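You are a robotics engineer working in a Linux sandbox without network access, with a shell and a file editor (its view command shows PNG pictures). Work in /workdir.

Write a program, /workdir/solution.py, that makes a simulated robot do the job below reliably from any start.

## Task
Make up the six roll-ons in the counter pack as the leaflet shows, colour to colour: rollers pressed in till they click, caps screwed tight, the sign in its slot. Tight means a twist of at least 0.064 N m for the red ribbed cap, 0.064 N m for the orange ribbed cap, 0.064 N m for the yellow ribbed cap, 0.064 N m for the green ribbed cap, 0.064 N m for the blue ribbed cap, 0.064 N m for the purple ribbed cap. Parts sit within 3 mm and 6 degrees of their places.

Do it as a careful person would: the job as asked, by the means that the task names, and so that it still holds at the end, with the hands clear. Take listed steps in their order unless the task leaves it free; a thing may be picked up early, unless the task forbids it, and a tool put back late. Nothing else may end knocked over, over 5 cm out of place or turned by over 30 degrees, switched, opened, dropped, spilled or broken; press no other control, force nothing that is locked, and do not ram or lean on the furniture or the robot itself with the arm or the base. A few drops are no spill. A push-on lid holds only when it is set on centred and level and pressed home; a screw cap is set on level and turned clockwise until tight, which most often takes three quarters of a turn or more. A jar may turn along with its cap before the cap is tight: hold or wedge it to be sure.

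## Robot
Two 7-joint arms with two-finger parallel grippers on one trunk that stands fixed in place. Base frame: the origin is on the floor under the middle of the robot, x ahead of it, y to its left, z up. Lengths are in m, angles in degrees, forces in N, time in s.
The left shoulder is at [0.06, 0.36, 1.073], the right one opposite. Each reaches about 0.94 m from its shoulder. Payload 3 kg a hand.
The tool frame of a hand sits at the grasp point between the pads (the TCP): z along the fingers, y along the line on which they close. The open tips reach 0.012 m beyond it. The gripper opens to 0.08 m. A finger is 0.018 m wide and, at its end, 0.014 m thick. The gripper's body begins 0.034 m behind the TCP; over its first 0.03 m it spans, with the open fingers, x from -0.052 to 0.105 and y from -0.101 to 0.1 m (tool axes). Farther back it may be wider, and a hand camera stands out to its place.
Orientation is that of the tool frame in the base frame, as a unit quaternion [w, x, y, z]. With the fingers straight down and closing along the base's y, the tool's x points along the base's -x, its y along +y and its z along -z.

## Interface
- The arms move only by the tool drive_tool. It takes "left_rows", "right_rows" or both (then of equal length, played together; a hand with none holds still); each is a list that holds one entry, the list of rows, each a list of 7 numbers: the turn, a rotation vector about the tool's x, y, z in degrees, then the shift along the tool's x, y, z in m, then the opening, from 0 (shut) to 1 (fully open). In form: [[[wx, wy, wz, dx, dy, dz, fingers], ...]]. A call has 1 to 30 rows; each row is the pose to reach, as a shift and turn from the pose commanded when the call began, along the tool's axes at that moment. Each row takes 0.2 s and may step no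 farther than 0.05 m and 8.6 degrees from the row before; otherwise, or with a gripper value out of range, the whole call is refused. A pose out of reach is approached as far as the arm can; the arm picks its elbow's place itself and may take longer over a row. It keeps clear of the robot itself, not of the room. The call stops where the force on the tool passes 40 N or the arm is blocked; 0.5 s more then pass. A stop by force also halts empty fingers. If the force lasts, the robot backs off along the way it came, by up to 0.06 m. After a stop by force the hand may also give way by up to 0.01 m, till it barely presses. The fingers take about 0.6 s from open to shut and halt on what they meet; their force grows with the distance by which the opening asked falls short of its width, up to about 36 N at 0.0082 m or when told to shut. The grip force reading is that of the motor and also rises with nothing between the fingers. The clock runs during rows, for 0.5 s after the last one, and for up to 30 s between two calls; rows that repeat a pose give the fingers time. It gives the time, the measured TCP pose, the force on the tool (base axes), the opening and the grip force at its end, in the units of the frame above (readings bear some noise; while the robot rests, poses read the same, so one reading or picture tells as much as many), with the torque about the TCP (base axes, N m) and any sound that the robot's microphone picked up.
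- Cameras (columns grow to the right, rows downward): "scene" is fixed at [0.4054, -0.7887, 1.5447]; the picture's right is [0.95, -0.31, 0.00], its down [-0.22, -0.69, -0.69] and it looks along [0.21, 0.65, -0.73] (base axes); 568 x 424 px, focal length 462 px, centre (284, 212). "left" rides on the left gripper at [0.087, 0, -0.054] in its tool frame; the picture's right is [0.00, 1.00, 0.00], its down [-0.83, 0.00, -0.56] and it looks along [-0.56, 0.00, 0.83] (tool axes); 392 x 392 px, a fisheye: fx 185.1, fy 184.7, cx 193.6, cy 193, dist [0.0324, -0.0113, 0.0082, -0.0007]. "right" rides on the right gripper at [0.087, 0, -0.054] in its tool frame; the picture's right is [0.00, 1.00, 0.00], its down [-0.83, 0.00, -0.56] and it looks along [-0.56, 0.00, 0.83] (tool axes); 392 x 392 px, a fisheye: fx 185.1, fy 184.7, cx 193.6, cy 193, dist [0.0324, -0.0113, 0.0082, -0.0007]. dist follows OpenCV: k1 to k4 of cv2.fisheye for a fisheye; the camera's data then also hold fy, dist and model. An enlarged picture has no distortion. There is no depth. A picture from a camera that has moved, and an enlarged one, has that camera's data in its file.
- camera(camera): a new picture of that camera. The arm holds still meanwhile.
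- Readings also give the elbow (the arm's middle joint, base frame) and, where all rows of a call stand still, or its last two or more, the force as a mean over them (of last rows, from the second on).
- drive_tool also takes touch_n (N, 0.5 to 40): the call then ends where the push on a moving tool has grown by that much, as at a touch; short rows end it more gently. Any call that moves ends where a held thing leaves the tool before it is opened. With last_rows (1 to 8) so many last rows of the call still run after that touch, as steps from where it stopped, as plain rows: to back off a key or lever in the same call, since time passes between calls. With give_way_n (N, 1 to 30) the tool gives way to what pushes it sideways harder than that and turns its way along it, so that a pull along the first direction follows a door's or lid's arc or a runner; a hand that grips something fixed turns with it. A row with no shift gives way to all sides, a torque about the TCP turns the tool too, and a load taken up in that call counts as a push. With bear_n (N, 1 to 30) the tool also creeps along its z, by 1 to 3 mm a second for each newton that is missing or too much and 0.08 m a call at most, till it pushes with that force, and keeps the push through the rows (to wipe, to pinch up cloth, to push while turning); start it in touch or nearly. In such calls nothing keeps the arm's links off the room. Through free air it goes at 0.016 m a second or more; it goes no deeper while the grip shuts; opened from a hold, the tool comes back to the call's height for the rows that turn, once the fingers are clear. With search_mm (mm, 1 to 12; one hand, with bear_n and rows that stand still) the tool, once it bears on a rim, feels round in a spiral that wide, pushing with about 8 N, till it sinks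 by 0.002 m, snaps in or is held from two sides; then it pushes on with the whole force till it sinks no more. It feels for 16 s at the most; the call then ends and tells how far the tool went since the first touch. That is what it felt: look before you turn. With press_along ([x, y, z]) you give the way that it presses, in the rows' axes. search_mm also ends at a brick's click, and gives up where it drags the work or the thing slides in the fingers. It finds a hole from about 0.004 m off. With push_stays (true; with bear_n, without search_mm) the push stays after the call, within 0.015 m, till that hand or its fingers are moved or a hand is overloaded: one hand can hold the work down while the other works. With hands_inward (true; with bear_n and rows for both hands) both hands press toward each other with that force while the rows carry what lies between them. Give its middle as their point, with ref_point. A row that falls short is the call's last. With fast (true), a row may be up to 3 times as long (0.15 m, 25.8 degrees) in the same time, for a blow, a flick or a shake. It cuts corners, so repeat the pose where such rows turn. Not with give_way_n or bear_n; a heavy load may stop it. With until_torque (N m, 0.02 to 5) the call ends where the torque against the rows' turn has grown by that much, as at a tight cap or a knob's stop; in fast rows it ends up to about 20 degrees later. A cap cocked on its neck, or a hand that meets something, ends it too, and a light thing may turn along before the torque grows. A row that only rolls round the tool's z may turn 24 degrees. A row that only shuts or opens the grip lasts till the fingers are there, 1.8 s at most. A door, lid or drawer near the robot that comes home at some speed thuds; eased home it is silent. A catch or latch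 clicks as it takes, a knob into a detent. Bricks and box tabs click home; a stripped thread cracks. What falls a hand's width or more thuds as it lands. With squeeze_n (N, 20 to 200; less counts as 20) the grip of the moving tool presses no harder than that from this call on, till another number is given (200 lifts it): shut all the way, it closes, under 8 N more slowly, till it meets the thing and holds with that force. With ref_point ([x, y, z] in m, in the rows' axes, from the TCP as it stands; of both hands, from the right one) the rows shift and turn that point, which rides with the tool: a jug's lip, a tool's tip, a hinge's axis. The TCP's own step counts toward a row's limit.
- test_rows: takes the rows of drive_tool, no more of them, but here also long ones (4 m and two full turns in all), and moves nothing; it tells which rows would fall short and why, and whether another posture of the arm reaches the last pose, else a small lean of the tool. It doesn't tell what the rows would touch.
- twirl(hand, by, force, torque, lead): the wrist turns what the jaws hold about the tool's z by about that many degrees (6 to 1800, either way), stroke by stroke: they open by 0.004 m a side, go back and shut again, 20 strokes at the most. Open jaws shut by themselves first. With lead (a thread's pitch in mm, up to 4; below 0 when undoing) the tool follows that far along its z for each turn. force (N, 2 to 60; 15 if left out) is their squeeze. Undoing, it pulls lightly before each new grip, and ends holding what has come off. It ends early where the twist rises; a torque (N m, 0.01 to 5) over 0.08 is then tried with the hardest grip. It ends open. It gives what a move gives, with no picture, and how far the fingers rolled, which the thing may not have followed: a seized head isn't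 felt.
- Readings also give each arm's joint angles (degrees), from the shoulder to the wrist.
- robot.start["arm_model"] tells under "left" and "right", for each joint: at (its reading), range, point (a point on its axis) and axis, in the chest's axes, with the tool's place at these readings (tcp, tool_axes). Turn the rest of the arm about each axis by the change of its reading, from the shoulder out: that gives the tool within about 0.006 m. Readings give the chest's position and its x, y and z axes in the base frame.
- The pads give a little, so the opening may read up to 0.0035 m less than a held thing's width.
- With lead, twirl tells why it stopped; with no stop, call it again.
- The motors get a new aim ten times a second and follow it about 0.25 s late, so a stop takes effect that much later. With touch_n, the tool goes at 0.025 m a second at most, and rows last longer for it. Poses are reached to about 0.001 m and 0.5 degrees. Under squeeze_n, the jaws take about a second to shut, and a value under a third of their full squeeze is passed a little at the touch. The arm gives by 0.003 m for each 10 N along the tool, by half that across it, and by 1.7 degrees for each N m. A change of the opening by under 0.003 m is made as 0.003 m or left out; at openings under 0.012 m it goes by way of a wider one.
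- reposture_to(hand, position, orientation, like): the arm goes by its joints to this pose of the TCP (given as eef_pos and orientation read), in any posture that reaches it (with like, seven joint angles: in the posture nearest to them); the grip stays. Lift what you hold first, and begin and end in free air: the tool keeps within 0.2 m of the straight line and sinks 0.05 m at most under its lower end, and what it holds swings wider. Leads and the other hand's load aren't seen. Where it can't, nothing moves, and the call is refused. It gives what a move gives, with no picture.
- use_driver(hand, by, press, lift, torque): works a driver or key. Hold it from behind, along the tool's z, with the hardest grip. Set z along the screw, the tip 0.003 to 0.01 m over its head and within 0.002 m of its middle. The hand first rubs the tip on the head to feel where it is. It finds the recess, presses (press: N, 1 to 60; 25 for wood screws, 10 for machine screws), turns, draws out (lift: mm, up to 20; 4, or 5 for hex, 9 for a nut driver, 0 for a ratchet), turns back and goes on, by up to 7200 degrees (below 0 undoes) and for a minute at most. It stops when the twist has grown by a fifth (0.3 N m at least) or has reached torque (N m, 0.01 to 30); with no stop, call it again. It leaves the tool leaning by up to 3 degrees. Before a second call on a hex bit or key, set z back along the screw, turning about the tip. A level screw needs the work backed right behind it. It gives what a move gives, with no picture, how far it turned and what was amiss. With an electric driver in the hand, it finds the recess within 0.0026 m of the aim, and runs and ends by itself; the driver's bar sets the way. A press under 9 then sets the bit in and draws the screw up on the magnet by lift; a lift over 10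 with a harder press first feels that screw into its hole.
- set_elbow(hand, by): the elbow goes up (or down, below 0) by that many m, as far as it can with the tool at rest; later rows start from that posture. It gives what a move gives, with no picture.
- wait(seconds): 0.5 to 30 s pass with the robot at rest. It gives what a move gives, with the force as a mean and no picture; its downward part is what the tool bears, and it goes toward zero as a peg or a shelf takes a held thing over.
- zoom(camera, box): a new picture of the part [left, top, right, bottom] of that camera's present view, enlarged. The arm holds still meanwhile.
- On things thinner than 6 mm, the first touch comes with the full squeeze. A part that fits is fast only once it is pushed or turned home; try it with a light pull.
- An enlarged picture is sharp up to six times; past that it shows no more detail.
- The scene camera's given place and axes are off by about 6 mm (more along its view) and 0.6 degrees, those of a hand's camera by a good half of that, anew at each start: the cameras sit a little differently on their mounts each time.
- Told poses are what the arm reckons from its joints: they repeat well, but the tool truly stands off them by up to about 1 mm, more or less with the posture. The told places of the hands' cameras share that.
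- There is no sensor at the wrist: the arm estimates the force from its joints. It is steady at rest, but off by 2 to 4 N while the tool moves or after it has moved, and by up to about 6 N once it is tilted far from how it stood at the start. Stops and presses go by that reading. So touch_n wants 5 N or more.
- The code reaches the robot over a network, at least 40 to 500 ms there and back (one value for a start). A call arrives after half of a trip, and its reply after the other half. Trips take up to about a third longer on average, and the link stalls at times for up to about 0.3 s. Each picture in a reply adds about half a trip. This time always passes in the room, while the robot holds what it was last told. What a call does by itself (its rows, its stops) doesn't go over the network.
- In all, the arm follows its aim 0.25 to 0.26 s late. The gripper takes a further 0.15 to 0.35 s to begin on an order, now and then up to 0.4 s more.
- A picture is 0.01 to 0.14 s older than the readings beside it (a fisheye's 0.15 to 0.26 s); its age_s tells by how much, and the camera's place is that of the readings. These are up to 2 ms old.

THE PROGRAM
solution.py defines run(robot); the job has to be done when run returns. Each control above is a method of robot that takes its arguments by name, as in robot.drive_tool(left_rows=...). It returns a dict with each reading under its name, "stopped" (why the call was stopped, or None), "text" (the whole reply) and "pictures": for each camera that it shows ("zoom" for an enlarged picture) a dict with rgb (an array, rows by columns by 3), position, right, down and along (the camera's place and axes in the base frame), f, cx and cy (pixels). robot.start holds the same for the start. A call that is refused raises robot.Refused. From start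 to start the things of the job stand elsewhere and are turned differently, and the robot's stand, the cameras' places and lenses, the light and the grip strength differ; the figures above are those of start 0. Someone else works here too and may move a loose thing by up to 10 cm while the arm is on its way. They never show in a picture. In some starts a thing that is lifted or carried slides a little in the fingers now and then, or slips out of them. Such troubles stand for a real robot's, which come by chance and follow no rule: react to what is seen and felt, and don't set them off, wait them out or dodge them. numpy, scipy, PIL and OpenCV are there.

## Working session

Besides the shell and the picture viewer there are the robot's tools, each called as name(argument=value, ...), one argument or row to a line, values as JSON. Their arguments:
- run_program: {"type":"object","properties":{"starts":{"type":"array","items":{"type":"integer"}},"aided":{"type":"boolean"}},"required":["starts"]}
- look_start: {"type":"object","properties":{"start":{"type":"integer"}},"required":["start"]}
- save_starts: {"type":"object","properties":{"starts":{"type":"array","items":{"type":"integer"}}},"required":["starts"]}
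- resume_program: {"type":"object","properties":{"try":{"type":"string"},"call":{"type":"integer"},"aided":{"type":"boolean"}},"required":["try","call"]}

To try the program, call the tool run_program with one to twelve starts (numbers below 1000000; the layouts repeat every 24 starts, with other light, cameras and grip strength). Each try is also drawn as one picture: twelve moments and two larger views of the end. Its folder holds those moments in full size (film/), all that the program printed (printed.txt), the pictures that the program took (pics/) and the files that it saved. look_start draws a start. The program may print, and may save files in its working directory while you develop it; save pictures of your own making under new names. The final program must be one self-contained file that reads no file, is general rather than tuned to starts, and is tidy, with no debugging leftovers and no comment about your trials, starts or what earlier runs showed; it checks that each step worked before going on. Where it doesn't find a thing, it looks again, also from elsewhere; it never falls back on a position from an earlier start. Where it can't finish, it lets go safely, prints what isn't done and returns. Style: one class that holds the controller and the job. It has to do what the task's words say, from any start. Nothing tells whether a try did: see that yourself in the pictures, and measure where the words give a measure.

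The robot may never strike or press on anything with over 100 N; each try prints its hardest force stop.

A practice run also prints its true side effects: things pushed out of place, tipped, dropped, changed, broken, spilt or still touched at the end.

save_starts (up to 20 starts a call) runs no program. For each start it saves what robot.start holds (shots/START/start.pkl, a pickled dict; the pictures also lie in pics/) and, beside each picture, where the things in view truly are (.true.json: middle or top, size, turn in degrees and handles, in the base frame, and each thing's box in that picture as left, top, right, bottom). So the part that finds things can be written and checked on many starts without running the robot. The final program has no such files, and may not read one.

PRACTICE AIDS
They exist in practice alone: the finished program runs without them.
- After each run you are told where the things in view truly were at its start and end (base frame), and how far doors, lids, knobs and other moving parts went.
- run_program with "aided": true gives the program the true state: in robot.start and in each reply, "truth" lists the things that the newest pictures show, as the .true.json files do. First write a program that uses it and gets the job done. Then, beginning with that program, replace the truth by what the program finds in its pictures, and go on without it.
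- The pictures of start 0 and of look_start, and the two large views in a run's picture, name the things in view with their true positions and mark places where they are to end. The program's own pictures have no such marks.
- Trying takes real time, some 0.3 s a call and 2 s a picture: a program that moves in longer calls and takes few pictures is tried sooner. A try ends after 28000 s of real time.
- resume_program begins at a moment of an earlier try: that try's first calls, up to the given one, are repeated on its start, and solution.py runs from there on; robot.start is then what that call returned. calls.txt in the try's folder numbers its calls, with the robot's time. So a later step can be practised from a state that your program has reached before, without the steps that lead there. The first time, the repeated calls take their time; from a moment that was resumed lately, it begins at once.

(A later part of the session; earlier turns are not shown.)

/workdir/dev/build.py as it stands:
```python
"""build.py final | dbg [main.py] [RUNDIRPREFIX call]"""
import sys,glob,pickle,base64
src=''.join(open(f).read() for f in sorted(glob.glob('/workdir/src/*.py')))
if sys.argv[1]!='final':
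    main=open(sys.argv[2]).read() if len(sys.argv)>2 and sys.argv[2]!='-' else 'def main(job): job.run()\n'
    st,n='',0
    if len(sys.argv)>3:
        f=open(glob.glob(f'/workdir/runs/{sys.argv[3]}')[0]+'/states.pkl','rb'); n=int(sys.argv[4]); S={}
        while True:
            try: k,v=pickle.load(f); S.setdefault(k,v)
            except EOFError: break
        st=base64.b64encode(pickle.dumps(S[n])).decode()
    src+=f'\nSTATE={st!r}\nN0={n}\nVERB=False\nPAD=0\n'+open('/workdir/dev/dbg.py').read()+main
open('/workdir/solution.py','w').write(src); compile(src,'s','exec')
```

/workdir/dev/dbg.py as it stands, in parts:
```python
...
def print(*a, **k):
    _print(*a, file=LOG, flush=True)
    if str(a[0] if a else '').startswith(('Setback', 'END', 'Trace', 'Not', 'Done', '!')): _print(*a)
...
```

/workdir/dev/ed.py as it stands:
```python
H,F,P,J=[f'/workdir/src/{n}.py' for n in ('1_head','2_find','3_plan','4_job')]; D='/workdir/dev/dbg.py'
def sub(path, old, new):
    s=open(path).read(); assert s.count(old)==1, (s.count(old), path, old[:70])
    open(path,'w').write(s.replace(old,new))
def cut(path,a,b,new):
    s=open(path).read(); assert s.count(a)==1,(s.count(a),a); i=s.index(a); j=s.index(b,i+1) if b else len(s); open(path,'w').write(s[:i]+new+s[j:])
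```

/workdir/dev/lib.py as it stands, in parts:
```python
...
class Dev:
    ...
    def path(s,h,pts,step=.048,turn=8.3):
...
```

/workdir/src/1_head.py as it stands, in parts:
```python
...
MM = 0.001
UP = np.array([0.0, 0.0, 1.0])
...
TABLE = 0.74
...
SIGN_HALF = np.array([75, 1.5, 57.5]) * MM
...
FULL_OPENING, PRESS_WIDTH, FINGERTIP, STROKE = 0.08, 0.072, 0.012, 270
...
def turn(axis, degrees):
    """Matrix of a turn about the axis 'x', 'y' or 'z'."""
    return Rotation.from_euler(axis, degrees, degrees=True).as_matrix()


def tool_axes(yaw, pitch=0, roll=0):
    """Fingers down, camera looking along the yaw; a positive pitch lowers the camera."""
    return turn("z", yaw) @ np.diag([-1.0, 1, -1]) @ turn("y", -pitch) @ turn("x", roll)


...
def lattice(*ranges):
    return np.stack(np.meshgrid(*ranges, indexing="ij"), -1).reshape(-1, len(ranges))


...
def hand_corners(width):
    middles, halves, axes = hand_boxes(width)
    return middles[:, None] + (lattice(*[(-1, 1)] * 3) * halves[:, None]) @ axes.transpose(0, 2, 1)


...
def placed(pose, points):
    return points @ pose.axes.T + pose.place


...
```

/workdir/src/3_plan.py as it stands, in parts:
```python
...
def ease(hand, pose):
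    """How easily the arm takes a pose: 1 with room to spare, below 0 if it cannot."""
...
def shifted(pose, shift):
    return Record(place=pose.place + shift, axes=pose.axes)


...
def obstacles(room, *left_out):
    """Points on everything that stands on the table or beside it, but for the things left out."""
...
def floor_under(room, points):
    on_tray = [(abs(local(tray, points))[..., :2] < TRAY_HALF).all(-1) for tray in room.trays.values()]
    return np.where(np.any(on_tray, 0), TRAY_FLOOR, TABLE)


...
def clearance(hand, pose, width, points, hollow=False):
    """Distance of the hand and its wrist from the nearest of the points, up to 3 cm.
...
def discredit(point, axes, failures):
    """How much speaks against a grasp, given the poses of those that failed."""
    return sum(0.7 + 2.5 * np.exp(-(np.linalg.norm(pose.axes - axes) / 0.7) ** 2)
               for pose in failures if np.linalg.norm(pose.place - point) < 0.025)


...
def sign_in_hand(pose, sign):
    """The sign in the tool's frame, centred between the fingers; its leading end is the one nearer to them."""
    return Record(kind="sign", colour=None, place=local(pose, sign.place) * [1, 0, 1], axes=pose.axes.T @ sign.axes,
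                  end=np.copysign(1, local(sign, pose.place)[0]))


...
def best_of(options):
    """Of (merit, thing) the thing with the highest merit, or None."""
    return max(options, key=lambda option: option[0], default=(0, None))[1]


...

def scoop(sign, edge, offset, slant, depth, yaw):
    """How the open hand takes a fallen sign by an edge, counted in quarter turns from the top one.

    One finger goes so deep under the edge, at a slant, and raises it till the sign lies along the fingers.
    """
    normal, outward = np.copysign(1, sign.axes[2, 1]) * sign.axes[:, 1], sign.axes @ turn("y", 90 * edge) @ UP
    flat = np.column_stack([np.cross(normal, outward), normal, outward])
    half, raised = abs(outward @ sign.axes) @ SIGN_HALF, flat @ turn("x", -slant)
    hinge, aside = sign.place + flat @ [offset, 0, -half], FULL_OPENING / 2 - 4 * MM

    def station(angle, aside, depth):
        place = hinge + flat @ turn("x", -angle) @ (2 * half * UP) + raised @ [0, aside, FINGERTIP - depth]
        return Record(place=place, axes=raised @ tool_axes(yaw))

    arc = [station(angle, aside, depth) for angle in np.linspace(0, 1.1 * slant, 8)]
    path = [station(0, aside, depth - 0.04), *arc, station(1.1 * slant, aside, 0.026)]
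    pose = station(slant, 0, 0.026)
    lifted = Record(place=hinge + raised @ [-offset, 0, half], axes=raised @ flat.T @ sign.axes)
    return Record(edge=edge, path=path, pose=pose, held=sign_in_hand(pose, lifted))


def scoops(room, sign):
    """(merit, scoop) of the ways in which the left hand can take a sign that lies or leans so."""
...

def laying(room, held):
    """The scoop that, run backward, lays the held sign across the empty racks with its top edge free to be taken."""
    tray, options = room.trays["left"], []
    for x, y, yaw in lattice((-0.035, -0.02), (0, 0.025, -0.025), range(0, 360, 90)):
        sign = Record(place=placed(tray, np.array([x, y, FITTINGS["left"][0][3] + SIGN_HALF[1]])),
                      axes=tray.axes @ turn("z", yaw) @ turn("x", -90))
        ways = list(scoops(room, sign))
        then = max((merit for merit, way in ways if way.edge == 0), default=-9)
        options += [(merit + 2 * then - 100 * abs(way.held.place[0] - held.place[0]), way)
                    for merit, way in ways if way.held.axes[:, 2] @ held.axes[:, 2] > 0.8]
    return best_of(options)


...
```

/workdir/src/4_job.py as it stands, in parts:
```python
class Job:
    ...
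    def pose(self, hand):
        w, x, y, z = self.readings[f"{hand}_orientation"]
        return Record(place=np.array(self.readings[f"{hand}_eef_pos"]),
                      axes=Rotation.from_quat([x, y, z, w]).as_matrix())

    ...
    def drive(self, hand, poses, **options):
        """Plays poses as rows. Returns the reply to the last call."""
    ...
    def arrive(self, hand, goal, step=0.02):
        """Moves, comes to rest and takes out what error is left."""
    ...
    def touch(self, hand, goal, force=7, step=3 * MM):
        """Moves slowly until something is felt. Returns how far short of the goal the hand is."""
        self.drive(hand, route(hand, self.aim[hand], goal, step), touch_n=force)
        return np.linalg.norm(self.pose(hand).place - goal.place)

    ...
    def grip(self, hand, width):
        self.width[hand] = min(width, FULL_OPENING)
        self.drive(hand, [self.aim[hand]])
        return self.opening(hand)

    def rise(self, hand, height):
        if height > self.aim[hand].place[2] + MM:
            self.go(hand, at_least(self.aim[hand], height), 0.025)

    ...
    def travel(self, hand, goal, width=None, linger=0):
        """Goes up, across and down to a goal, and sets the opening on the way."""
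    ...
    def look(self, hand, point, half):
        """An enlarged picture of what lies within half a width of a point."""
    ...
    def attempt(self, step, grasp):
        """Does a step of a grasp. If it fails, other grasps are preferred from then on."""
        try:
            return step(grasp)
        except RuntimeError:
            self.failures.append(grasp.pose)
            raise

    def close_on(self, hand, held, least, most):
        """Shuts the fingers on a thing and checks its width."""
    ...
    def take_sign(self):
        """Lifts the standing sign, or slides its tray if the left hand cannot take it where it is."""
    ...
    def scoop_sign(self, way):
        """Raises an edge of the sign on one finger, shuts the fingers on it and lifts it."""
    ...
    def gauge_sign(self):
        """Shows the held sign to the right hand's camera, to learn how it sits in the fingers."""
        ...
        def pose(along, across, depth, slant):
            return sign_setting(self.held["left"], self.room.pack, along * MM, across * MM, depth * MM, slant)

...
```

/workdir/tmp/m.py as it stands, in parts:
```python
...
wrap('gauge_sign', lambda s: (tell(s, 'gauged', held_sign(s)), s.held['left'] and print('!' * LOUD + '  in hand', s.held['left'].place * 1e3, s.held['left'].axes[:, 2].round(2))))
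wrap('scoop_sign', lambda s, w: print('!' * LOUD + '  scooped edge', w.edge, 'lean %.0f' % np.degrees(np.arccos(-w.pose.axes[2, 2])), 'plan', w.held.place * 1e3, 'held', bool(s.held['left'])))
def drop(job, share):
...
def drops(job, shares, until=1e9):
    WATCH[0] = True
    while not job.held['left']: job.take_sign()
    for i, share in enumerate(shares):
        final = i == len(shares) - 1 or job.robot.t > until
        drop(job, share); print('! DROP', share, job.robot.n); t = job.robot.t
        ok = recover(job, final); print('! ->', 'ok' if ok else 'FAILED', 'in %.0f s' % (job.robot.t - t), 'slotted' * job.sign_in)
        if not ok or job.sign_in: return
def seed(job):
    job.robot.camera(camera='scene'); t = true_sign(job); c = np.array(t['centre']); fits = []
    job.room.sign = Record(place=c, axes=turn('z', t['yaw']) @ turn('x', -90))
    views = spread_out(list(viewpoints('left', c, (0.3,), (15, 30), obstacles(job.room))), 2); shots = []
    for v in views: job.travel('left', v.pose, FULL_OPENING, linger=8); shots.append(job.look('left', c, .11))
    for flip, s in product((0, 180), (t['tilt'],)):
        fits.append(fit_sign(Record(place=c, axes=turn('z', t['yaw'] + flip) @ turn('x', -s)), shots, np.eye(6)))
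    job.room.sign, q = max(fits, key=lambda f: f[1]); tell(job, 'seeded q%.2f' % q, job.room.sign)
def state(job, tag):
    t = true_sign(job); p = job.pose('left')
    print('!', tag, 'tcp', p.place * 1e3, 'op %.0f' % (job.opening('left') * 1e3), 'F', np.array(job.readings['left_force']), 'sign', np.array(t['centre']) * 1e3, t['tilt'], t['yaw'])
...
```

```bash
cd /workdir && sed -n 480,841p src/4_job.py
```

```text
            for _ in range(3):
                tray = self.room.trays[side]
                points = obstacles(self.room, tray, *riders(self.room, side))
                shifts = [share * (home - tray.place) for share in (1, 0.8, 0.6, 0.4)]
                shift = next((shift for shift in shifts if is_free(tray, TRAY_HALF, shift, points)), 0)
                if np.linalg.norm(shift) > 0.02:
                    self.slide_tray(side, shift)

    def pack_slide(self):
        """The hold and the shift that take the pack to where the hands work well on it, or None if it may stay.

        Once it is in use it is moved only if it must be.
        """
        if self.done and is_handy(self.room, 0, UPRIGHT_REACH):
            return None
        shift = pack_shift(self.room)
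        length = np.linalg.norm(shift)
        if length < (0.035 if is_handy(self.room, 0, EASY_REACH + 0.008) else MM):
            return None
        shift = shift if self.done else shift / np.ceil(length / LONGEST_WIPE)
        hold = pack_hold(self.room, shift)
        return hold and (hold, shift)

    def slide_pack(self, hold, shift):
        self.drag(hold, shift, 2 * SHAPES["bottle"].radius) if self.done else self.wipe(hold, shift)
        self.room.pack = level_pose(*(self.room.pack.place + shift)[:2], self.room.pack.yaw, PACK_TOP)
        self.room.pack = self.seek_pack(hold.hand)

    def bring_pack_near(self):
        start = self.room.pack
        for hold, shift in islice(iter(self.pack_slide, None), 7):
            self.slide_pack(hold, shift)
        if self.room.pack is not start:
            self.survey()

    # The job

    def put_in(self, hand, hole):
        """Sets the held part into or onto its place in the pack."""
        held = self.held[hand]
        kind, entry = held.kind, ENTRY[held.kind]
        for _ in range(3):
            axes = self.hover(hand, lambda: setting(hand, held, hole, self.room)).axes
            goal = carrying(held, axes, seated(self.room.pack, kind, hole).centre + PROUD[kind] * UP)
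            self.arrive(hand, shifted(goal, (entry + 5 * MM) * UP))
            proud = self.lower_in(hand, goal, entry)
            if proud < -6 * MM:
                self.forget("bottle", hole)
                raise RuntimeError(f"the {kind} met nothing at the {COLOURS[hole]} hole")
            if proud < entry / 2:
                self.release(hand, rock=True)
                self.withdraw(hand, max(goal.place[2] + 0.03, TOP[kind] + 0.022))
                self.done.append((kind, hole))
                return
        raise RuntimeError(f"the {kind} does not go in")

    def lower_in(self, hand, goal, entry):
        """Lowers the held part by touch, feeling round if it meets a rim. Returns how far above the goal it stops."""
        spare = 8 * MM
        deepest = shifted(goal, -spare * UP)
        if self.touch(hand, deepest) > spare + entry / 2:
            self.bear(hand, 10, 2, search_mm=4, press_along=(-UP @ goal.axes).tolist())
            self.touch(hand, shifted(self.aim[hand], (deepest.place[2] - self.aim[hand].place[2]) * UP))
        return self.pose(hand).place[2] - goal.place[2]

    def over_hole(self, hand, hole, height):
        """The upright pose of the hand over a hole, at the yaw that it has."""
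        return Record(place=placed(self.room.pack, HOLES[hole]) * (1 - UP) + height * UP,
                      axes=tool_axes(attitude(hand, self.aim[hand])[1]))

    def feel_top(self, hand, kind, hole):
        """Brings the shut fingertips down on a part in the pack. Returns how far it stands proud of its seat."""
        goal = self.over_hole(hand, hole, TOP[kind] + FINGERTIP)
        self.arrive(hand, at_least(goal, ABOVE_PARTS))
        self.grip(hand, 0)
        self.touch(hand, shifted(goal, -6 * MM * UP), 6)
        proud = self.pose(hand).place[2] - goal.place[2]
        if proud < -3 * MM:
            self.forget(kind, hole)
            raise RuntimeError(f"there is no {kind} at the {COLOURS[hole]} hole")
        return proud

    def press_plug(self, hand, hole):
        """Presses a plug in till it clicks, or is felt to be home already."""
        for force in (25, 30):
            if "snap" in (self.bear(hand, force, 10).get("heard") or ""):
                return
        if self.feel_top(hand, "plug", hole) > 1.6 * MM:
            raise RuntimeError(f"the plug does not click into the {COLOURS[hole]} bottle")

    def twist_cap(self, hand, hole, force, proud):
        """One stroke on a cap. Returns whether it ran to its end.

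        The press keeps the bottle from turning along, up to a twist that grows with it.
        """
        start = self.over_hole(hand, hole, SEAT["cap"] + TWIST_GRIP + proud)
        start.axes = tool_axes(easy_yaw(hand, start) + STROKE / 2)
        self.width[hand] = 0.037
        self.go(hand, Record(place=self.aim[hand].place, axes=start.axes))
        self.arrive(hand, start, 0.01)
        cap = Record(kind="cap", colour=hole, centre=TWIST_GRIP * UP, axis=-UP)
        self.close_on(hand, cap, *OPENINGS["cap"]["direct"])
        start = self.aim[hand]
        try:
            return not self.bear(hand, force, 7, [Record(place=start.place, axes=start.axes @ turn("z", angle))
                                                  for angle in np.linspace(0, STROKE, 23)])["stopped"]
        finally:
            self.release(hand, 8 * MM, rock=True)

    def screw_cap(self, hand, hole, proud):
        """Runs a cap down, and gives it a hard last stroke once it is felt to be on its seat."""
        self.rise(hand, ABOVE_PARTS)
        for force in (12, 15, 20, 20):
            for height in np.arange(np.clip(proud, MM, 6 * MM), 0.5 * MM, -2 * MM):
                self.twist_cap(hand, hole, force, height)
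            self.withdraw(hand, ABOVE_PARTS)
            before, proud = proud, self.feel_top(hand, "cap", hole)
            self.rise(hand, ABOVE_PARTS)
            if proud < (2.2 if before - proud < 0.4 * MM else 1.2) * MM:
                is_tight = any(self.twist_cap(hand, hole, hard, max(proud, 0)) for hard in (30, 28, 26))
                self.withdraw(hand, ABOVE_PARTS)
                if is_tight:
                    return
        raise RuntimeError(f"the {COLOURS[hole]} cap does not run down")

    def secure(self, kind, hole):
        """Makes sure that a part is there, and presses or screws it home."""
        spot = placed(self.room.pack, HOLES[hole])
        hands = [hand for hand in SIDE if reach(hand, spot) < EASY_REACH + 0.012]
        hand = min(hands or ["left"], key=lambda hand: np.linalg.norm(self.aim[hand].place - spot))
        self.take_turn(hand)
        self.hover(hand, lambda: self.over_hole(hand, hole, TOP[kind]))
        proud = self.feel_top(hand, kind, hole)
        if kind == "plug":
            self.press_plug(hand, hole)
        elif kind == "cap":
            self.screw_cap(hand, hole, proud)
        self.fast.append((kind, hole))
        self.rise(hand, ABOVE_PARTS + 0.01)

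    def set_aside(self, grasp):
        part = self.attempt(self.inspect, grasp)
        for fetch in grasps(grasp.hand, part, self.room, ["fetch"])[:1]:
            self.attempt(self.pick, fetch)
            self.set_down(fetch.hand)

    def clearings(self, part, stuck):
        """The ways to clear the space around a part, as (merit, action, the room after it, the part in that).

        If the part is stuck as things are, what is farther off is moved too.
        """
        room, index = self.room, [other is part for other in self.room.parts].index(True)
        for other in room.parts:
            if other is not part and part_distance(other, part.centre) < (0.1 if stuck else 0.04):
                rest = altered(room, parts=[one for one in room.parts if one is not other])
                for fetch in [grasp for hand in SIDE for grasp in grasps(hand, other, room, ["fetch"])[:1]]:
                    yield min(fetch.merit, 0), partial(self.set_aside, fetch), rest, part
        for side, tray in room.trays.items():
            if box_distance(local(tray, part.centre)[:2], TRAY_HALF) < (0.25 if stuck else 0.12):
                for shift in tray_shifts(room, side):
                    slid = after_slide(room, side, shift)
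                    yield -1, partial(self.slide_tray, side, shift), slid, slid.parts[index]
        if stuck and self.done and box_distance(local(room.pack, part.centre)[:2], PACK_HALF[:2]) < 0.2:
            for hold, shift in pack_dodges(room):
                yield -1.5, partial(self.slide_pack, hold, shift), altered(room, pack=shifted(room.pack, shift)), part

    def make_room(self, parts, merit):
        """Moves a neighbour, a tray or the pack, if that gives a grasp with a better merit."""
        options = []
        for part in parts:
            for toll, action, room, moved in self.clearings(part, merit < -4.5):
                after = best_grasp(moved, self.hole_for(part), room)
                options += [(after.merit + toll, action)] if after else []
        gain, action = max(options, key=lambda option: option[0], default=(-np.inf, None))
        if gain > merit + 0.5:
            action()
        return gain > merit + 0.5

    def advance(self, kind):
        """Puts in the handiest part of a kind, or makes one handier."""
        parts = sorted((part for part in self.room.parts if part.kind == kind), key=lambda part: part.centre[0])
        if not parts:  # They may have dropped into their places, which secure() will tell.
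            self.done += [(kind, hole) for hole in range(6) if (kind, hole) not in self.done]
            return
        grasp = None
        for fetch, part in product((False, True), parts):
            option = best_grasp(part, self.hole_for(part), self.room, fetch)
            if option and (grasp is None or option.merit > grasp.merit):
                grasp = option
            if grasp and grasp.merit > -1:
                break
        if (grasp is None or grasp.merit < -2.5) and self.make_room(parts, grasp.merit if grasp else -99):
            return
        if grasp is None:
            raise RuntimeError(f"there is no way to grasp a {kind}")
        part = self.attempt(self.inspect, grasp)
        grasp = best_grasp(part, self.hole_for(part), self.room)
        if grasp is None:
            return
        way = self.attempt(self.pick, grasp)
        if way == "fetch":
            self.set_down(grasp.hand)
        else:
            self.put_in(self.hand_over(grasp.hand) if way == "hand over" else grasp.hand, self.hole_for(part))

    def take_sign(self):
        """Lifts the standing sign, or slides its tray if the left hand cannot take it where it is."""
        if self.room.sign is None:
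            raise RuntimeError("the sign was not found")
        if self.room.sign.axes[2, 2] < 0.97:
            self.recover_sign()
            return
        if sign_grasp(self.room) is None:
            for shift in tray_shifts(self.room, "left"):
                if sign_grasp(after_slide(self.room, "left", shift)):
                    self.slide_tray("left", shift)
                    return
        self.inspect_sign((45, 60), SIGN_PLAY)
        grasp = sign_grasp(self.room)
        if grasp is None:
            raise RuntimeError("the sign is not where it can be taken")
        back = -grasp.pose.axes[:, 2]
        self.travel("left", shifted(grasp.pose, 0.04 * back), 0.016)
        self.arrive("left", shifted(grasp.pose, 0.035 * back))
        if self.touch("left", grasp.pose) > 4 * MM:
            raise RuntimeError("the fingers met the sign's edge")
        self.close_on("left", grasp.held, 0.7, 5)
        self.go("left", grasp.upright, 2 * MM)
        self.go("left", shifted(grasp.upright, 0.03 * UP), 3 * MM)
        self.room.sign = None

    def inspect_sign(self, tilts, free):
        """Takes a close look at the sign from two sides and corrects its pose in the ways that are free."""
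        room, shots = self.room, []
        self.take_turn("left")
        along, facing = room.sign.axes.T[:2]
        views = [view for view in viewpoints("left", room.sign.place, (0.3,), tilts, obstacles(room))
                 if abs(view.back @ facing) > 0.5]
        for view in max(permutations(views, 2), key=lambda pair: (pair[0].back - pair[1].back) @ along, default=[]):
            self.travel("left", view.pose, FULL_OPENING, linger=8)
            shots.append(self.look("left", room.sign.place, 0.1))
        room.sign, quality = fit_sign(room.sign, shots, free)
        if quality < 0.5:
            raise RuntimeError("the sign is not where it was")

    def recover_sign(self):
        """Takes up a fallen sign by its top edge, or gets it to where that can be done."""
        self.inspect_sign((15, 30, 45), np.eye(6))
        way = best_of(scoops(self.room, self.room.sign))
        if way:
            self.attempt(self.scoop_sign, way)
            self.gauge_sign()
            if way.edge == 0:
                return
            self.lay_sign_down()
        else:
            slide = sign_slide(self.room)
            if slide is None:
                raise RuntimeError("there is no way to get under the sign")
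            self.wipe(*slide)
        self.survey()

    def scoop_sign(self, way):
        """Raises an edge of the sign on one finger, shuts the fingers on it and lifts it."""
        start, under, *arc = way.path
        self.travel("left", start, FULL_OPENING)
        self.arrive("left", start)
        if self.touch("left", under) > 3 * MM:
            raise RuntimeError("the fingers met something beside the sign")
        if self.drive("left", arc)["stopped"]:
            raise RuntimeError("the sign is caught")
        self.width["left"] = 0.016
        self.go("left", way.pose, 0.01)
        self.close_on("left", way.held, 0.7, 5)
        self.room.sign = None
        self.rise("left", way.pose.place[2] + 0.03)

    def gauge_sign(self):
        """Shows the held sign to the right hand's camera, to learn how it sits in the fingers."""
        held, shots = self.held["left"], []
        self.travel("left", Record(place=SHOWING, axes=tool_axes(0)), linger=8)
        tool = self.pose("left")
        sign = Record(place=placed(tool, held.place), axes=tool.axes @ held.axes)
        for x in (-0.14, 0.14):
            self.go("right", camera_pose(sign.place + [x, -0.3, 0.16], sign.place), linger=8)
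            shots.append(self.look("right", sign.place, 0.12))
        self.park("right")
        sign, quality = fit_sign(sign, shots, np.eye(6)[[0, 1, 2, 4]], (10, 4, 1.5, 0.5))
        if quality < 0.5:
            raise RuntimeError("the sign is not seen in the fingers")
        found = best_of(slotting_holds(tool, sign, self.room.pack)) or sign_in_hand(tool, sign)
        self.held["left"] = altered(found, grip=held.grip)

    def slot_sign(self):
        """Feels for the slot with one corner, draws that to the slot's end, levels the sign and lowers it."""
        def pose(along, across, depth, slant):
            return sign_setting(self.held["left"], self.room.pack, along * MM, across * MM, depth * MM, slant)

        def enters(across, overlap):
            """One attempt, aimed so many mm across the slot and beyond its end."""
            self.arrive("left", pose(-5, across, -5, SIGN_SLANT))
            if self.touch("left", pose(-5, across, 9, SIGN_SLANT), 5) > 4 * MM:
                return False
            self.go("left", pose(overlap, across, 9, SIGN_SLANT), 2 * MM)
            for slant in (8, 5, 2.5, 0):
                self.touch("left", pose(overlap, across, 9, slant))
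            return self.touch("left", pose(overlap - 0.5, across, 24, 0)) < 7 * MM

        for overlap in (2, 3, 4):
            for across in (0, 0.7, -0.7, 1.4, -1.4):
                self.hover("left", lambda: pose(0, 0, -20, 0))
                if enters(across, overlap):
                    self.release("left", 6 * MM)
                    self.sign_in, self.room.sign = True, slotted_sign(self.room.pack)
                    self.rise("left", 0.92)
                    self.survey()
                    return
            self.gauge_sign()
        raise RuntimeError("the sign does not go in")

    def advance_job(self):
        """Does the next step. Returns False if there is none."""
        loose = [entry for entry in self.done if entry not in self.fast]
        missing = [kind for kind in SHAPES for hole in range(6) if (kind, hole) not in self.done]
        if self.sign_in:
            return False
        if self.held["left"]:
            self.slot_sign()
        else:
            self.bring_pack_near()
            self.secure(*loose[0]) if loose else self.advance(missing[0]) if missing else self.take_sign()
        return True

    def undone(self):
        parts = [f"{COLOURS[hole]} {kind}" for kind in SHAPES for hole in range(6) if (kind, hole) not in self.fast]
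        return parts + ["sign"] * (not self.sign_in)

    def run(self):
        """Works step by step; after a setback it frees the hands, looks again and goes on from what it finds."""
        setbacks = (RuntimeError, ValueError, LookupError, self.robot.Refused)
        while self.steps_left > 0:
            try:
                self.free_hands()
                self.survey()
                while self.steps_left > 0 and self.advance_job():
                    self.steps_left -= 1
                self.return_trays()
                break
            except setbacks as setback:
                print(f"Setback: {setback}.")
                self.steps_left -= 4
        for _ in range(3):
            try:
                self.free_hands()
                break
            except setbacks as setback:
                print(f"Setback: {setback}.")
        print(f"Not done: {', '.join(self.undone())}." if self.undone() else "Done.")


def run(robot):
    Job(robot).run()
```

```bash
cd /workdir && sed -n 1,275p src/3_plan.py; cat tmp/m.py | tail -30; ls runs | tail -5
```

```text
def shoulder(hand):
    return SHOULDER * [1, SIDE[hand], 1]


def reach(hand, points):
    """Level distance of points from the shoulder."""
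    return np.linalg.norm((points - shoulder(hand))[..., :2], axis=-1)


def wrist(hand, pose):
    fingers = pose.axes[:, 2]
    back = pose.place - WRIST_BEHIND * fingers
    inward = shoulder(hand) - back
    return back + WRIST_ASIDE * unit(inward - (inward @ fingers) * fingers)


def heading(vector):
    return np.degrees(np.arctan2(vector[1], vector[0]))


def wrapped(degrees):
    return (degrees + 180) % 360 - 180


def easy_yaw(hand, pose):
    """The tool's yaw at which the last joint stands in the middle of its range."""
    return heading(pose.place - shoulder(hand)) - 45 * SIDE[hand]


def attitude(hand, pose):
    """The tool's lean (a rotation vector) and its yaw, counted so that the wrist can turn from one to another."""
    (xx, xy, x), (yx, yy, y), (_, _, z) = pose.axes
    lean = np.array([y, -x, 0]) * np.arctan2(np.hypot(x, y), -z) / (np.hypot(x, y) + 1e-12)
    middle = easy_yaw(hand, pose)
    return lean, middle + wrapped(heading([yy - xx, -xy - yx]) - middle)


def ease(hand, pose):
    """How easily the arm takes a pose: 1 with room to spare, below 0 if it cannot."""
    spare = ARM_LENGTH - np.linalg.norm(wrist(hand, pose) - shoulder(hand))
    if spare < 0:
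        return -1
    twist = abs(attitude(hand, pose)[1] - easy_yaw(hand, pose))
    return min(spare / 0.04, (WRIST_RANGE - twist) / 30, 1)


def shifted(pose, shift):
    return Record(place=pose.place + shift, axes=pose.axes)


def at_least(pose, height):
    return shifted(pose, max(height - pose.place[2], 0) * UP)


def box_skin(middle, half, step):
    points = lattice(*[np.linspace(-size, size, 2 + int(2 * size / step)) for size in half])
    return middle + points[(abs(points) > np.array(half) - 1e-6).any(1)]


def seated(pack, kind, hole):
    """A part as it sits in the finished pack."""
    centre = placed(pack, HOLES[hole]) + (SEAT[kind] - PACK_TOP) * UP
    return Record(kind=kind, colour=None if kind == "plug" else hole, centre=centre, axis=UP)


def tray_skin(tray, hand):
    rims = [border(*(TRAY_HALF - inset), 4 * MM) + height * UP
            for inset, height in ((0, TRAY_RIM), (4 * MM, TRAY_RIM), (0, TRAY_FLOOR - 2 * MM))]
    fittings = [box_skin([x, 0, (top + TRAY_FLOOR) / 2], [half_x, half_y, (top - TRAY_FLOOR) / 2], 6 * MM)
                for x, half_x, half_y, top in FITTINGS[hand]]
    return placed(tray, np.vstack(rims + fittings))


def obstacles(room, *left_out):
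    """Points on everything that stands on the table or beside it, but for the things left out."""
    slope = np.array([[np.cos(np.radians(LEAFLET_SLOPE)), 0, np.sin(np.radians(LEAFLET_SLOPE))], [0, 1, 0]])
    sheet = lattice(np.arange(0, 0.33, 0.012), np.linspace(-LEAFLET_HALF, LEAFLET_HALF, 36)) @ slope
    side_table = lattice(np.arange(room.front, 1.05, 0.02), room.sides[1:], np.arange(0.76, 0.91, 0.02))
    things = [(room.leaflet, placed(room.leaflet, sheet)), (room.sides, side_table)]
    things += [(tray, tray_skin(tray, hand)) for hand, tray in room.trays.items()]
    things += [(room.pack, placed(room.pack, box_skin(-PACK_HALF[2] * UP, PACK_HALF, 7 * MM)))]
    things += [(room.pack, skin(seated(room.pack, kind, hole))[::2]) for kind, hole in room.done]
    things += [(part, skin(part)[::2]) for part in room.parts]
    if room.sign:
        things.append((room.sign, placed(room.sign, box_skin(0, SIGN_HALF, 6 * MM))))
    return np.vstack([points for thing, points in things if not any(thing is other for other in left_out)])


def box_distance(points, half):
    beyond = abs(points) - half
    return np.linalg.norm(np.maximum(beyond, 0), axis=-1) + np.minimum(beyond.max(-1), 0)


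def floor_under(room, points):
    on_tray = [(abs(local(tray, points))[..., :2] < TRAY_HALF).all(-1) for tray in room.trays.values()]
    return np.where(np.any(on_tray, 0), TRAY_FLOOR, TABLE)


def headroom(room, pose, width):
    """Height of the hand's lowest corner above the table or tray beneath it."""
    corners = placed(pose, hand_corners(width))
    return (corners[..., 2] - floor_under(room, corners)).min()


def clearance(hand, pose, width, points, hollow=False):
    """Distance of the hand and its wrist from the nearest of the points, up to 3 cm.

    Unless it is hollow, the hand includes the space between its fingers.
    """
    middles, halves, axes = hand_boxes(width)
    near = local(pose, points)
    near = near[(abs(near - [0.025, 0, -0.1]) < [0.115, 0.135, 0.145]).all(1)]
    from_hand = box_distance((near - middles[:, None]) @ axes, halves[:, None]).min(initial=0.03)
    from_gap = np.inf if hollow else box_distance(near + 0.011 * UP, [0.009, width / 2, 0.023]).min(initial=0.03)
    return min(from_hand, from_gap, np.linalg.norm(points - wrist(hand, pose), axis=1).min() - WRIST_RADIUS)


def in_hand(pose, part):
    """The part in the tool's frame, as the closing fingers centre and align it."""
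    axis = part.axis @ pose.axes
    axis = unit(axis * ([0, 1, 0] if abs(axis[1]) > 0.7 else [1, 0, 1]))
    return Record(kind=part.kind, colour=part.colour, centre=local(pose, part.centre) * [1, 0, 1], axis=axis)


def in_room(pose, held):
    return Record(kind=held.kind, colour=held.colour, centre=placed(pose, held.centre), axis=pose.axes @ held.axis)


def load_points(pose, held):
    """Points on what a hand holds."""
    if held is None:
        return np.zeros((0, 3))
    return placed(pose, placed(held, box_skin(0, SIGN_HALF, 0.015)) if held.kind == "sign" else skin(held)[::6])


def upright_pitch(held):
    """The tool's pitch at which a held part stands upright."""
    return np.degrees(np.arctan2(-held.axis[0], -held.axis[2]))


def carrying(held, axes, centre):
    """The tool's pose, with these axes, that brings a held part's middle to a place."""
    return Record(place=centre - axes @ held.centre, axes=axes)


def grasp_aims(part, ways):
    """(way, merit, axes, point between the pads) of the ways to take a part, whatever is around it.

    "direct" holds it from above, ready to go in; "hand over" holds its lower end crosswise
    for the other hand to take; "fetch" is any hold that will move it to a better place.
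    """
    lean, along = np.degrees(np.arccos(np.clip(part.axis[2], -1, 1))), heading(part.axis)
    if "direct" in ways and lean < 40:
        tilt = turn("z", along) @ turn("y", lean) @ turn("z", -along)
        for yaw, pitch in lattice(range(0, 360, 15), (0, -12, 12, -24, 24) if part.kind == "bottle" else [0]):
            for rise in GRIP_ABOVE[part.kind]:
                yield "direct", -abs(pitch) / 15, tilt @ tool_axes(along + yaw, pitch), part.centre + rise * part.axis
    if "hand over" in ways and 40 <= lean < 140:
        for roll in (0, -10, 10):
            point = part.centre - GRIP_BELOW[part.kind] * part.axis
            yield "hand over", -abs(roll) / 15, tool_axes(along, 90 - lean, roll), point
    if "fetch" in ways:
        middle = part.centre + (2 * MM if part.kind == "plug" else 0) * part.axis
        pitches = range(-50, 21, 10) if lean < 150 else (-50, -40, 20)  # What stands on its head is to be laid down.
        for yaw, pitch, roll in lattice(range(0, 360, 15), pitches, (0, -12, 12)):
            axes = tool_axes(along + yaw, pitch, roll)
            skew = np.degrees(np.arcsin(min(abs(axes[:, 1] @ part.axis), 1)))
            merit = -abs(pitch) / 30 - abs(roll) / 15 - min(skew, 105 - skew) / 15
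            if part.kind == "bottle" and skew < 70:
                for offset in (0, -16, 16) + (-22, -28, 27) * int(skew < 20):
                    yield "fetch", merit - skew / 15 - (offset / 20) ** 2, axes, middle + offset * MM * part.axis
            else:
                for aside in (0, -5, 5):
                    yield "fetch", merit - abs(aside) / 8, axes, middle + aside * MM * unit(axes[:, 0] * (1 - UP))


def discredit(point, axes, failures):
    """How much speaks against a grasp, given the poses of those that failed."""
    return sum(0.7 + 2.5 * np.exp(-(np.linalg.norm(pose.axes - axes) / 0.7) ** 2)
               for pose in failures if np.linalg.norm(pose.place - point) < 0.025)


def grasps(hand, part, room, ways):
    """The grasps of a part that the hand can make in these ways, best first."""
    if reach(hand, part.centre) > 0.91:
        return []
    points, own = obstacles(room, part), skin(part)[::2]
    points = points[np.linalg.norm(points - part.centre, axis=1) < 0.35]
    aims = [(way, merit - discredit(point, axes, room.failures), ease(hand, Record(place=point, axes=axes)),
             axes, point) for way, merit, axes, point in grasp_aims(part, ways)]
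    found = []
    for way, merit, comfort, axes, point in sorted(aims, key=lambda aim: -aim[1] - aim[2]):
        if comfort < 0.1 or (len(found) > 5 and merit + comfort < found[5].merit):
            continue
        span = 2 * abs((own - point) @ axes[:, 1]).max()
        for gap, rise in np.array([(6, 0), (3.5, 0), (3.5, 2.5), (3.5, 4.5)]) * MM:
            pose, width = Record(place=point, axes=axes), min(span + 2 * gap, FULL_OPENING)
            raised = max(2 * MM - headroom(room, pose, width), 0) + rise
            pose = shifted(pose, raised * UP)
            if local(pose, point)[2] > 9.6 * MM or clearance(hand, pose, width, own, hollow=True) < MM:
                continue
            room_left = min(clearance(hand, pose, width, points), 6 * MM)
            if room_left > 1.5 * MM:
                penalty = (6 * MM - room_left) / (1.5 * MM) + (gap < 6 * MM) / 2 + rise / (5 * MM)
                found.append(Record(hand=hand, way=way, part=part, pose=pose, width=width,
                                    held=in_hand(pose, part), merit=merit + comfort - penalty))
                found.sort(key=lambda grasp: -grasp.merit)
            if room_left == 6 * MM or room_left < -4 * MM:
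                break
    return found


def settings(hand, held, centre, pitch, room, points, width):
    """The poses, best first, from which the hand can set a held part at a place with this pitch."""
    found = []
    for yaw in range(0, 360, 10):
        pose = carrying(held, tool_axes(yaw, pitch), centre)
        merit = ease(hand, pose)
        if merit > 0.2 and headroom(room, pose, width) > MM:
            room_left = clearance(hand, pose, width, points)
            if room_left > 2 * MM:
                found.append((merit + min(room_left, 0.012) / 0.006, pose))
    return [pose for _, pose in sorted(found, key=lambda entry: -entry[0])]


def setting(hand, held, hole, room):
    """The hand's pose with a held part seated in a hole of the pack, or None if it cannot be."""
    goal, width = seated(room.pack, held.kind, hole), 2 * SHAPES[held.kind].radius + 8 * MM
    points = obstacles(altered(room, done=[entry for entry in room.done if entry[1] != hole]))
    return next(iter(settings(hand, held, goal.centre, upright_pitch(held), room, points, width)), None)


def taken_over(part):
    """How a part sits in the hand that took it from the other."""
    centre = GRIP_ABOVE[part.kind][0] * UP
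    return Record(kind=part.kind, colour=part.colour, centre=centre, axis=-UP)


def best_grasp(part, hole, room, fetch=True):
    """The best way to get a part into a hole or, failing that, to a better place."""
    options = []
    for hand in SIDE:
        found = grasps(hand, part, room, ["direct"])[:12]
        if setting(OTHER[hand], taken_over(part), hole, room):
            options += grasps(hand, part, room, ["hand over"])[:1]
        options += [next((grasp for grasp in found if setting(hand, grasp.held, hole, room)), None)]
    options = [grasp for grasp in options if grasp]
    if fetch and all(grasp.merit < -1.5 for grasp in options):
        options += [grasp for hand in SIDE for grasp in grasps(hand, part, room, ["fetch"])[:1]]
    return max(options, key=lambda grasp: grasp.merit - 2 * (grasp.way == "fetch"), default=None)


def sign_setting(held, pack, along, across, depth, slant):
    """The hand's pose with the sign's leading corner so deep in the slot.

    The sign is slanted in its plane about the point where its leading side passes the slot's mouth;
    along counts toward that end of the slot.
    """
    tilt = turn("y", held.end * slant)
    pivot = SLOT + [held.end * (SIGN_HALF[0] + along), across, 0]
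    middle = pivot + tilt @ [-held.end * SIGN_HALF[0], 0, SIGN_HALF[2] - depth]
    axes = pack.axes @ tilt @ held.axes.T
    return Record(place=placed(pack, middle) - axes @ held.place, axes=axes)


def straightened(sign):
    """The sign stood upright about its foot, where its holder has play to both sides."""
    return Record(place=sign.place + (SIGN_HALF[2] - 0.007) * (UP - sign.axes[:, 2]),
                  axes=turn("z", heading(sign.axes[:, 0])))


def sign_in_hand(pose, sign):
    """The sign in the tool's frame, centred between the fingers; its leading end is the one nearer to them."""
    WATCH[0] = True
    while not job.held['left']: job.take_sign()
    for i, share in enumerate(shares):
        final = i == len(shares) - 1 or job.robot.t > until
        drop(job, share); print('! DROP', share, job.robot.n); t = job.robot.t
        ok = recover(job, final); print('! ->', 'ok' if ok else 'FAILED', 'in %.0f s' % (job.robot.t - t), 'slotted' * job.sign_in)
        if not ok or job.sign_in: return
def seed(job):
    job.robot.camera(camera='scene'); t = true_sign(job); c = np.array(t['centre']); fits = []
    job.room.sign = Record(place=c, axes=turn('z', t['yaw']) @ turn('x', -90))
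    views = spread_out(list(viewpoints('left', c, (0.3,), (15, 30), obstacles(job.room))), 2); shots = []
    for v in views: job.travel('left', v.pose, FULL_OPENING, linger=8); shots.append(job.look('left', c, .11))
    for flip, s in product((0, 180), (t['tilt'],)):
        fits.append(fit_sign(Record(place=c, axes=turn('z', t['yaw'] + flip) @ turn('x', -s)), shots, np.eye(6)))
    job.room.sign, q = max(fits, key=lambda f: f[1]); tell(job, 'seeded q%.2f' % q, job.room.sign)
def state(job, tag):
    t = true_sign(job); p = job.pose('left')
    print('!', tag, 'tcp', p.place * 1e3, 'op %.0f' % (job.opening('left') * 1e3), 'F', np.array(job.readings['left_force']), 'sign', np.array(t['centre']) * 1e3, t['tilt'], t['yaw'])
LOUD=1
def main(job):
    job.take_sign(); drop(job, .15); seed(job)
    way = best_of(scoops(job.room, job.room.sign)); start, under, *arc = way.path
    print('!', way.edge, way.pose.axes[:, 2].round(2), under.place * 1e3)
    job.travel('left', start, FULL_OPENING); job.arrive('left', start); state(job, 'start')
    job.touch('left', under); state(job, 'under')
    job.look('left', job.pose('left').place, .08)
    for i, p in enumerate(arc[:5]):
        a = job.aim['left']
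        job.drive('left', route('left', a, p, .004)); state(job, i)
        if i < 2: job.look('left', job.pose('left').place, .08)
055_start121
055_start122
055_start123
056_start48
057_start48
```

```bash
cd /workdir && cat > tmp/e1.py <<'EOF'
import sys
sys.path.insert(0,'/workdir/dev')
from ed import *
cut(P, 'def scoop(sign, edge', 'def laying(room, held):', '''def pinch(sign, edge, offset, slant, depth, yaw):
    """How the hand takes a fallen sign by an edge, counted in quarter turns from the top one.

    One finger reaches so deep under the edge, at a slant. The fingers shut, and along the arc
    the sign swings up about its far edge till it lies flat between them.
    """
    normal, outward = np.copysign(1, sign.axes[2, 1]) * sign.axes[:, 1], sign.axes @ turn("y", 90 * edge) @ UP
    flat = np.column_stack([np.cross(normal, outward), normal, outward])
    half, raised = abs(outward @ sign.axes) @ SIGN_HALF, flat @ turn("x", -slant)
    span = (2 * SIGN_HALF[1] + depth * np.sin(np.radians(slant))) / np.cos(np.radians(slant))
    hinge = sign.place + flat @ [offset, -SIGN_HALF[1], -half] + raised @ [0, span / 2, FINGERTIP - depth]
    arc = [Record(place=hinge + flat @ turn("x", -angle) @ (2 * half * UP), axes=raised @ tool_axes(yaw))
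           for angle in np.linspace(0, slant, 14)]
    lifted = Record(place=arc[-1].place + raised @ [-offset, 0, depth - FINGERTIP - half], axes=raised @ flat.T @ sign.axes)
    return Record(edge=edge, pose=arc[0], ready=shifted(arc[0], 0.035 * raised[:, 2]), arc=arc, width=span + 5 * MM,
                  held=sign_in_hand(arc[-1], lifted))


def pinches(room, sign):
    """(merit, pinch) of the ways in which the left hand can take a sign that lies or leans so."""
    brink = lattice([room.front], np.arange(*room.sides, 4 * MM), TABLE - np.array([0, 6, 12]) * MM)
    points = np.vstack([obstacles(room, room.sign), brink])
    points = points[np.linalg.norm(points - sign.place, axis=1) < 0.45]

    def room_left(pose, width):
        corners = placed(pose, hand_corners(width))
        floor = floor_under(room, corners)
        above = (corners[..., 2] - floor)[(corners[..., 0] > room.front) | (floor > TABLE)].min(initial=1)
        return min(above, clearance("left", pose, width, points, hollow=True))

    for edge, offset, yaw in product(range(4), (0.03, -0.03, 0.015, -0.015, 0, 0.045, -0.045, 0.06, -0.06), (0, 180)):
        for slant, depth in product((0, 15, 30, 42, 50, 55, 60), np.array([24, 16, 10, 7]) * MM):
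            way = pinch(sign, edge, offset, slant, depth, yaw)
            if way.pose.axes[2, 2] > -0.66 or abs(offset) > SIGN_HALF[2 * (edge % 2)] - 0.01:
                continue
            stations = [way.pose, way.ready, *way.arc[4::4]]
            comfort = min(ease("left", pose) for pose in stations)
            if comfort > 0.15 and all(room_left(pose, way.width) > 1.5 * MM for pose in stations):
                merit = min(comfort, 0.5) + depth / (8 * MM) - slant / 15 - abs(abs(offset) - 0.025) / 0.03
                yield merit + 3 * (edge == 0) - discredit(way.pose.place, way.pose.axes, room.failures), way
                break


''')
sub(P, '"""The scoop that, run backward', '"""The pinch that, run backward')
sub(P, 'ways = list(scoops(room, sign))', 'ways = list(pinches(room, sign))')
cut(J, '    def scoop_sign(self, way):', '    def gauge_sign(self):', '''    def pinch_sign(self, way):
        """Shuts the fingers on an edge of the fallen sign and swings it up."""
        self.travel("left", way.ready, way.width)
        self.arrive("left", way.ready)
        if self.touch("left", way.pose) > 3 * MM:
            raise RuntimeError("the fingers met something beside the sign")
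        self.grip("left", 0)
        self.drive("left", way.arc + way.arc[-1:] * 3)
        self.close_on("left", way.held, 0.7, 5)
        self.room.sign = None
        self.rise("left", way.arc[-1].place[2] + 0.03)

''')
sub(J, 'way = best_of(scoops(self.room, self.room.sign))', 'way = best_of(pinches(self.room, self.room.sign))')
sub(J, 'self.attempt(self.scoop_sign, way)', 'self.attempt(self.pinch_sign, way)')
EOF
python3 tmp/e1.py && sed -i "s/wrap('scoop_sign'/wrap('pinch_sign'/; s/  scooped edge/  pinched edge/" dev/m_sign.py && (cat dev/m_sign.py dev/m_sign2.py; cat <<'EOF'
LOUD=1
def main(job):
    job.take_sign(); drop(job, .15); seed(job)
    way = best_of(pinches(job.room, job.room.sign))
    print('!', way.edge, way.pose.axes[:, 2].round(2), way.pose.place * 1e3, 'width %.0f' % (way.width * 1e3), way.held.place * 1e3)
    job.travel('left', way.ready, way.width); job.arrive('left', way.ready); state(job, 'ready')
    job.touch('left', way.pose); job.robot.camera(camera='scene'); state(job, 'under')
    job.look('left', job.pose('left').place, .08)
    job.grip('left', 0); job.robot.camera(camera='scene'); state(job, 'shut')
    job.look('left', job.pose('left').place, .08)
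    for i in (0, 3, 7):
        job.drive('left', way.arc[i:{0: 3, 3: 7, 7: 14}[i]]); job.robot.camera(camera='scene'); state(job, i)
    job.look('left', job.pose('left').place, .08)
    job.close_on('left', way.held, .7, 5); job.room.sign = None; job.rise('left', way.arc[-1].place[2] + .03)
    job.gauge_sign()
EOF
) > tmp/m.py; python3 dev/build.py dbg tmp/m.py 053_start48 470
```

```text
(no output)
```

resume_program(
  try="053_start48",
  call=470,
  aided=true,
)

```text
start 48: the program ran to its end; ended at 1065 s after 52 calls; force stops 0; side effects: ro sign is still touched; picture: runs/058_start48/film.png
truly, at the start (base frame, m): counter pack middle [0.683, -0.067, 0.755], turned 71.0 degrees; red slim bottle middle [0.76, 0.17, 0.756], turned 178.0 degrees; orange slim bottle middle [0.611, 0.29, 0.778], turned -165.0 degrees; yellow slim bottle middle [0.762, 0.332, 0.778], turned 135.0 degrees; green slim bottle middle [0.608, 0.369, 0.778], turned 92.0 degrees; blue slim bottle middle [0.546, 0.139, 0.772], turned 137.0 degrees; purple slim bottle middle [0.721, 0.117, 0.757], turned -21.0 degrees; black sign middle [0.813, 0.259, 0.805], turned -89.0 degrees; roller plug middle [0.594, -0.321, 0.753], turned 84.0 degrees; red ribbed cap middle [0.579, -0.463, 0.756], turned -164.0 degrees; roller plug middle [0.826, -0.223, 0.747], turned 122.0 degrees; orange ribbed cap middle [0.731, -0.475, 0.757], turned -111.0 degrees; roller plug middle [0.545, -0.249, 0.747], turned 64.0 degrees; yellow ribbed cap middle [0.659, -0.223, 0.75], turned 170.0 degrees; roller plug middle [0.676, -0.274, 0.753], turned -108.0 degrees; green ribbed cap middle [0.811, -0.517, 0.75], turned 95.0 degrees
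truly, at the end (base frame, m): counter pack middle [0.652, -0.041, 0.755], turned 73.0 degrees; red slim bottle middle [0.62, -0.095, 0.778], turned -102.0 degrees; orange slim bottle middle [0.639, -0.037, 0.778], turned 47.0 degrees; yellow slim bottle middle [0.657, 0.023, 0.778], turned -14.0 degrees; green slim bottle middle [0.668, -0.111, 0.778], turned -57.0 degrees; blue slim bottle middle [0.687, -0.052, 0.778], turned -12.0 degrees; purple slim bottle middle [0.705, 0.008, 0.778], turned -115.0 degrees; black sign middle [0.632, 0.15, 0.946], turned 0.0 degrees; roller plug middle [0.594, -0.321, 0.753], turned 84.0 degrees; red ribbed cap middle [0.579, -0.463, 0.756], turned -164.0 degrees; roller plug middle [0.826, -0.223, 0.747], turned 122.0 degrees; orange ribbed cap middle [0.731, -0.475, 0.757], turned -111.0 degrees; roller plug middle [0.545, -0.249, 0.747], turned 64.0 degrees; yellow ribbed cap middle [0.659, -0.223, 0.75], turned 170.0 degrees; roller plug middle [0.676, -0.274, 0.753], turned -108.0 degrees; green ribbed cap middle [0.811, -0.517, 0.75], turned 95.0 degrees
!  inspected [813.4 258.7 805.5] lean 2 top to 1 err [ 0.6  0.3 -0.5] 4
!  seeded q0.92 [814.4 168.5 765. ] lean 104 top to -31 err [-0.4  0.5 -0. ] 102
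! 2 [ 0.4 -0.1 -0.9] [792.5 215.1 783.8] width 29 [-30.    0.   53.5]
! ready tcp [777.3 218.9 814.8] op 28 F [-1.3  0.5 -0.5] sign [814. 169. 765.] 102 -123.0
! under tcp [792.5 215.6 784. ] op 28 F [-1.9  0.1 -0.8] sign [814. 169. 765.] 102 -123.0
! shut tcp [793.1 214.6 788.7] op 17 F [-0.1  0.4  5. ] sign [816. 166. 768.] 106 -123.0
! 0 tcp [795.7 209.7 803.3] op 13 F [0.9 0.8 5.1] sign [818. 162. 775.] 114 -123.0
! 3 tcp [805.9 198.8 827.7] op 8 F [-0.6  1.1  2.4] sign [825. 156. 788.] 130 -124.0
! 7 tcp [837.3 171.8 858.2] op 2 F [-0.8  0.6 -1.2] sign [844. 138. 805.] 153 -124.0
!  gauged [632.2 149.4 945.2] lean 178 top to -5 err [-0.2  0.6  0.8] 178
!  in hand [-33.1   0.   54. ] [-0.  0.  1.]
END 522 calls t 1064.7 cpu 5 done 6 fast 6 sign False
```

```bash
cd /workdir; (cat dev/m_sign.py dev/m_sign2.py; cat <<'EOF'
LOUD=1
def main(job):
    drops(job, (.15,))
EOF
) > tmp/m.py; python3 dev/build.py dbg tmp/m.py 053_start48 470
```

```text
(no output)
```

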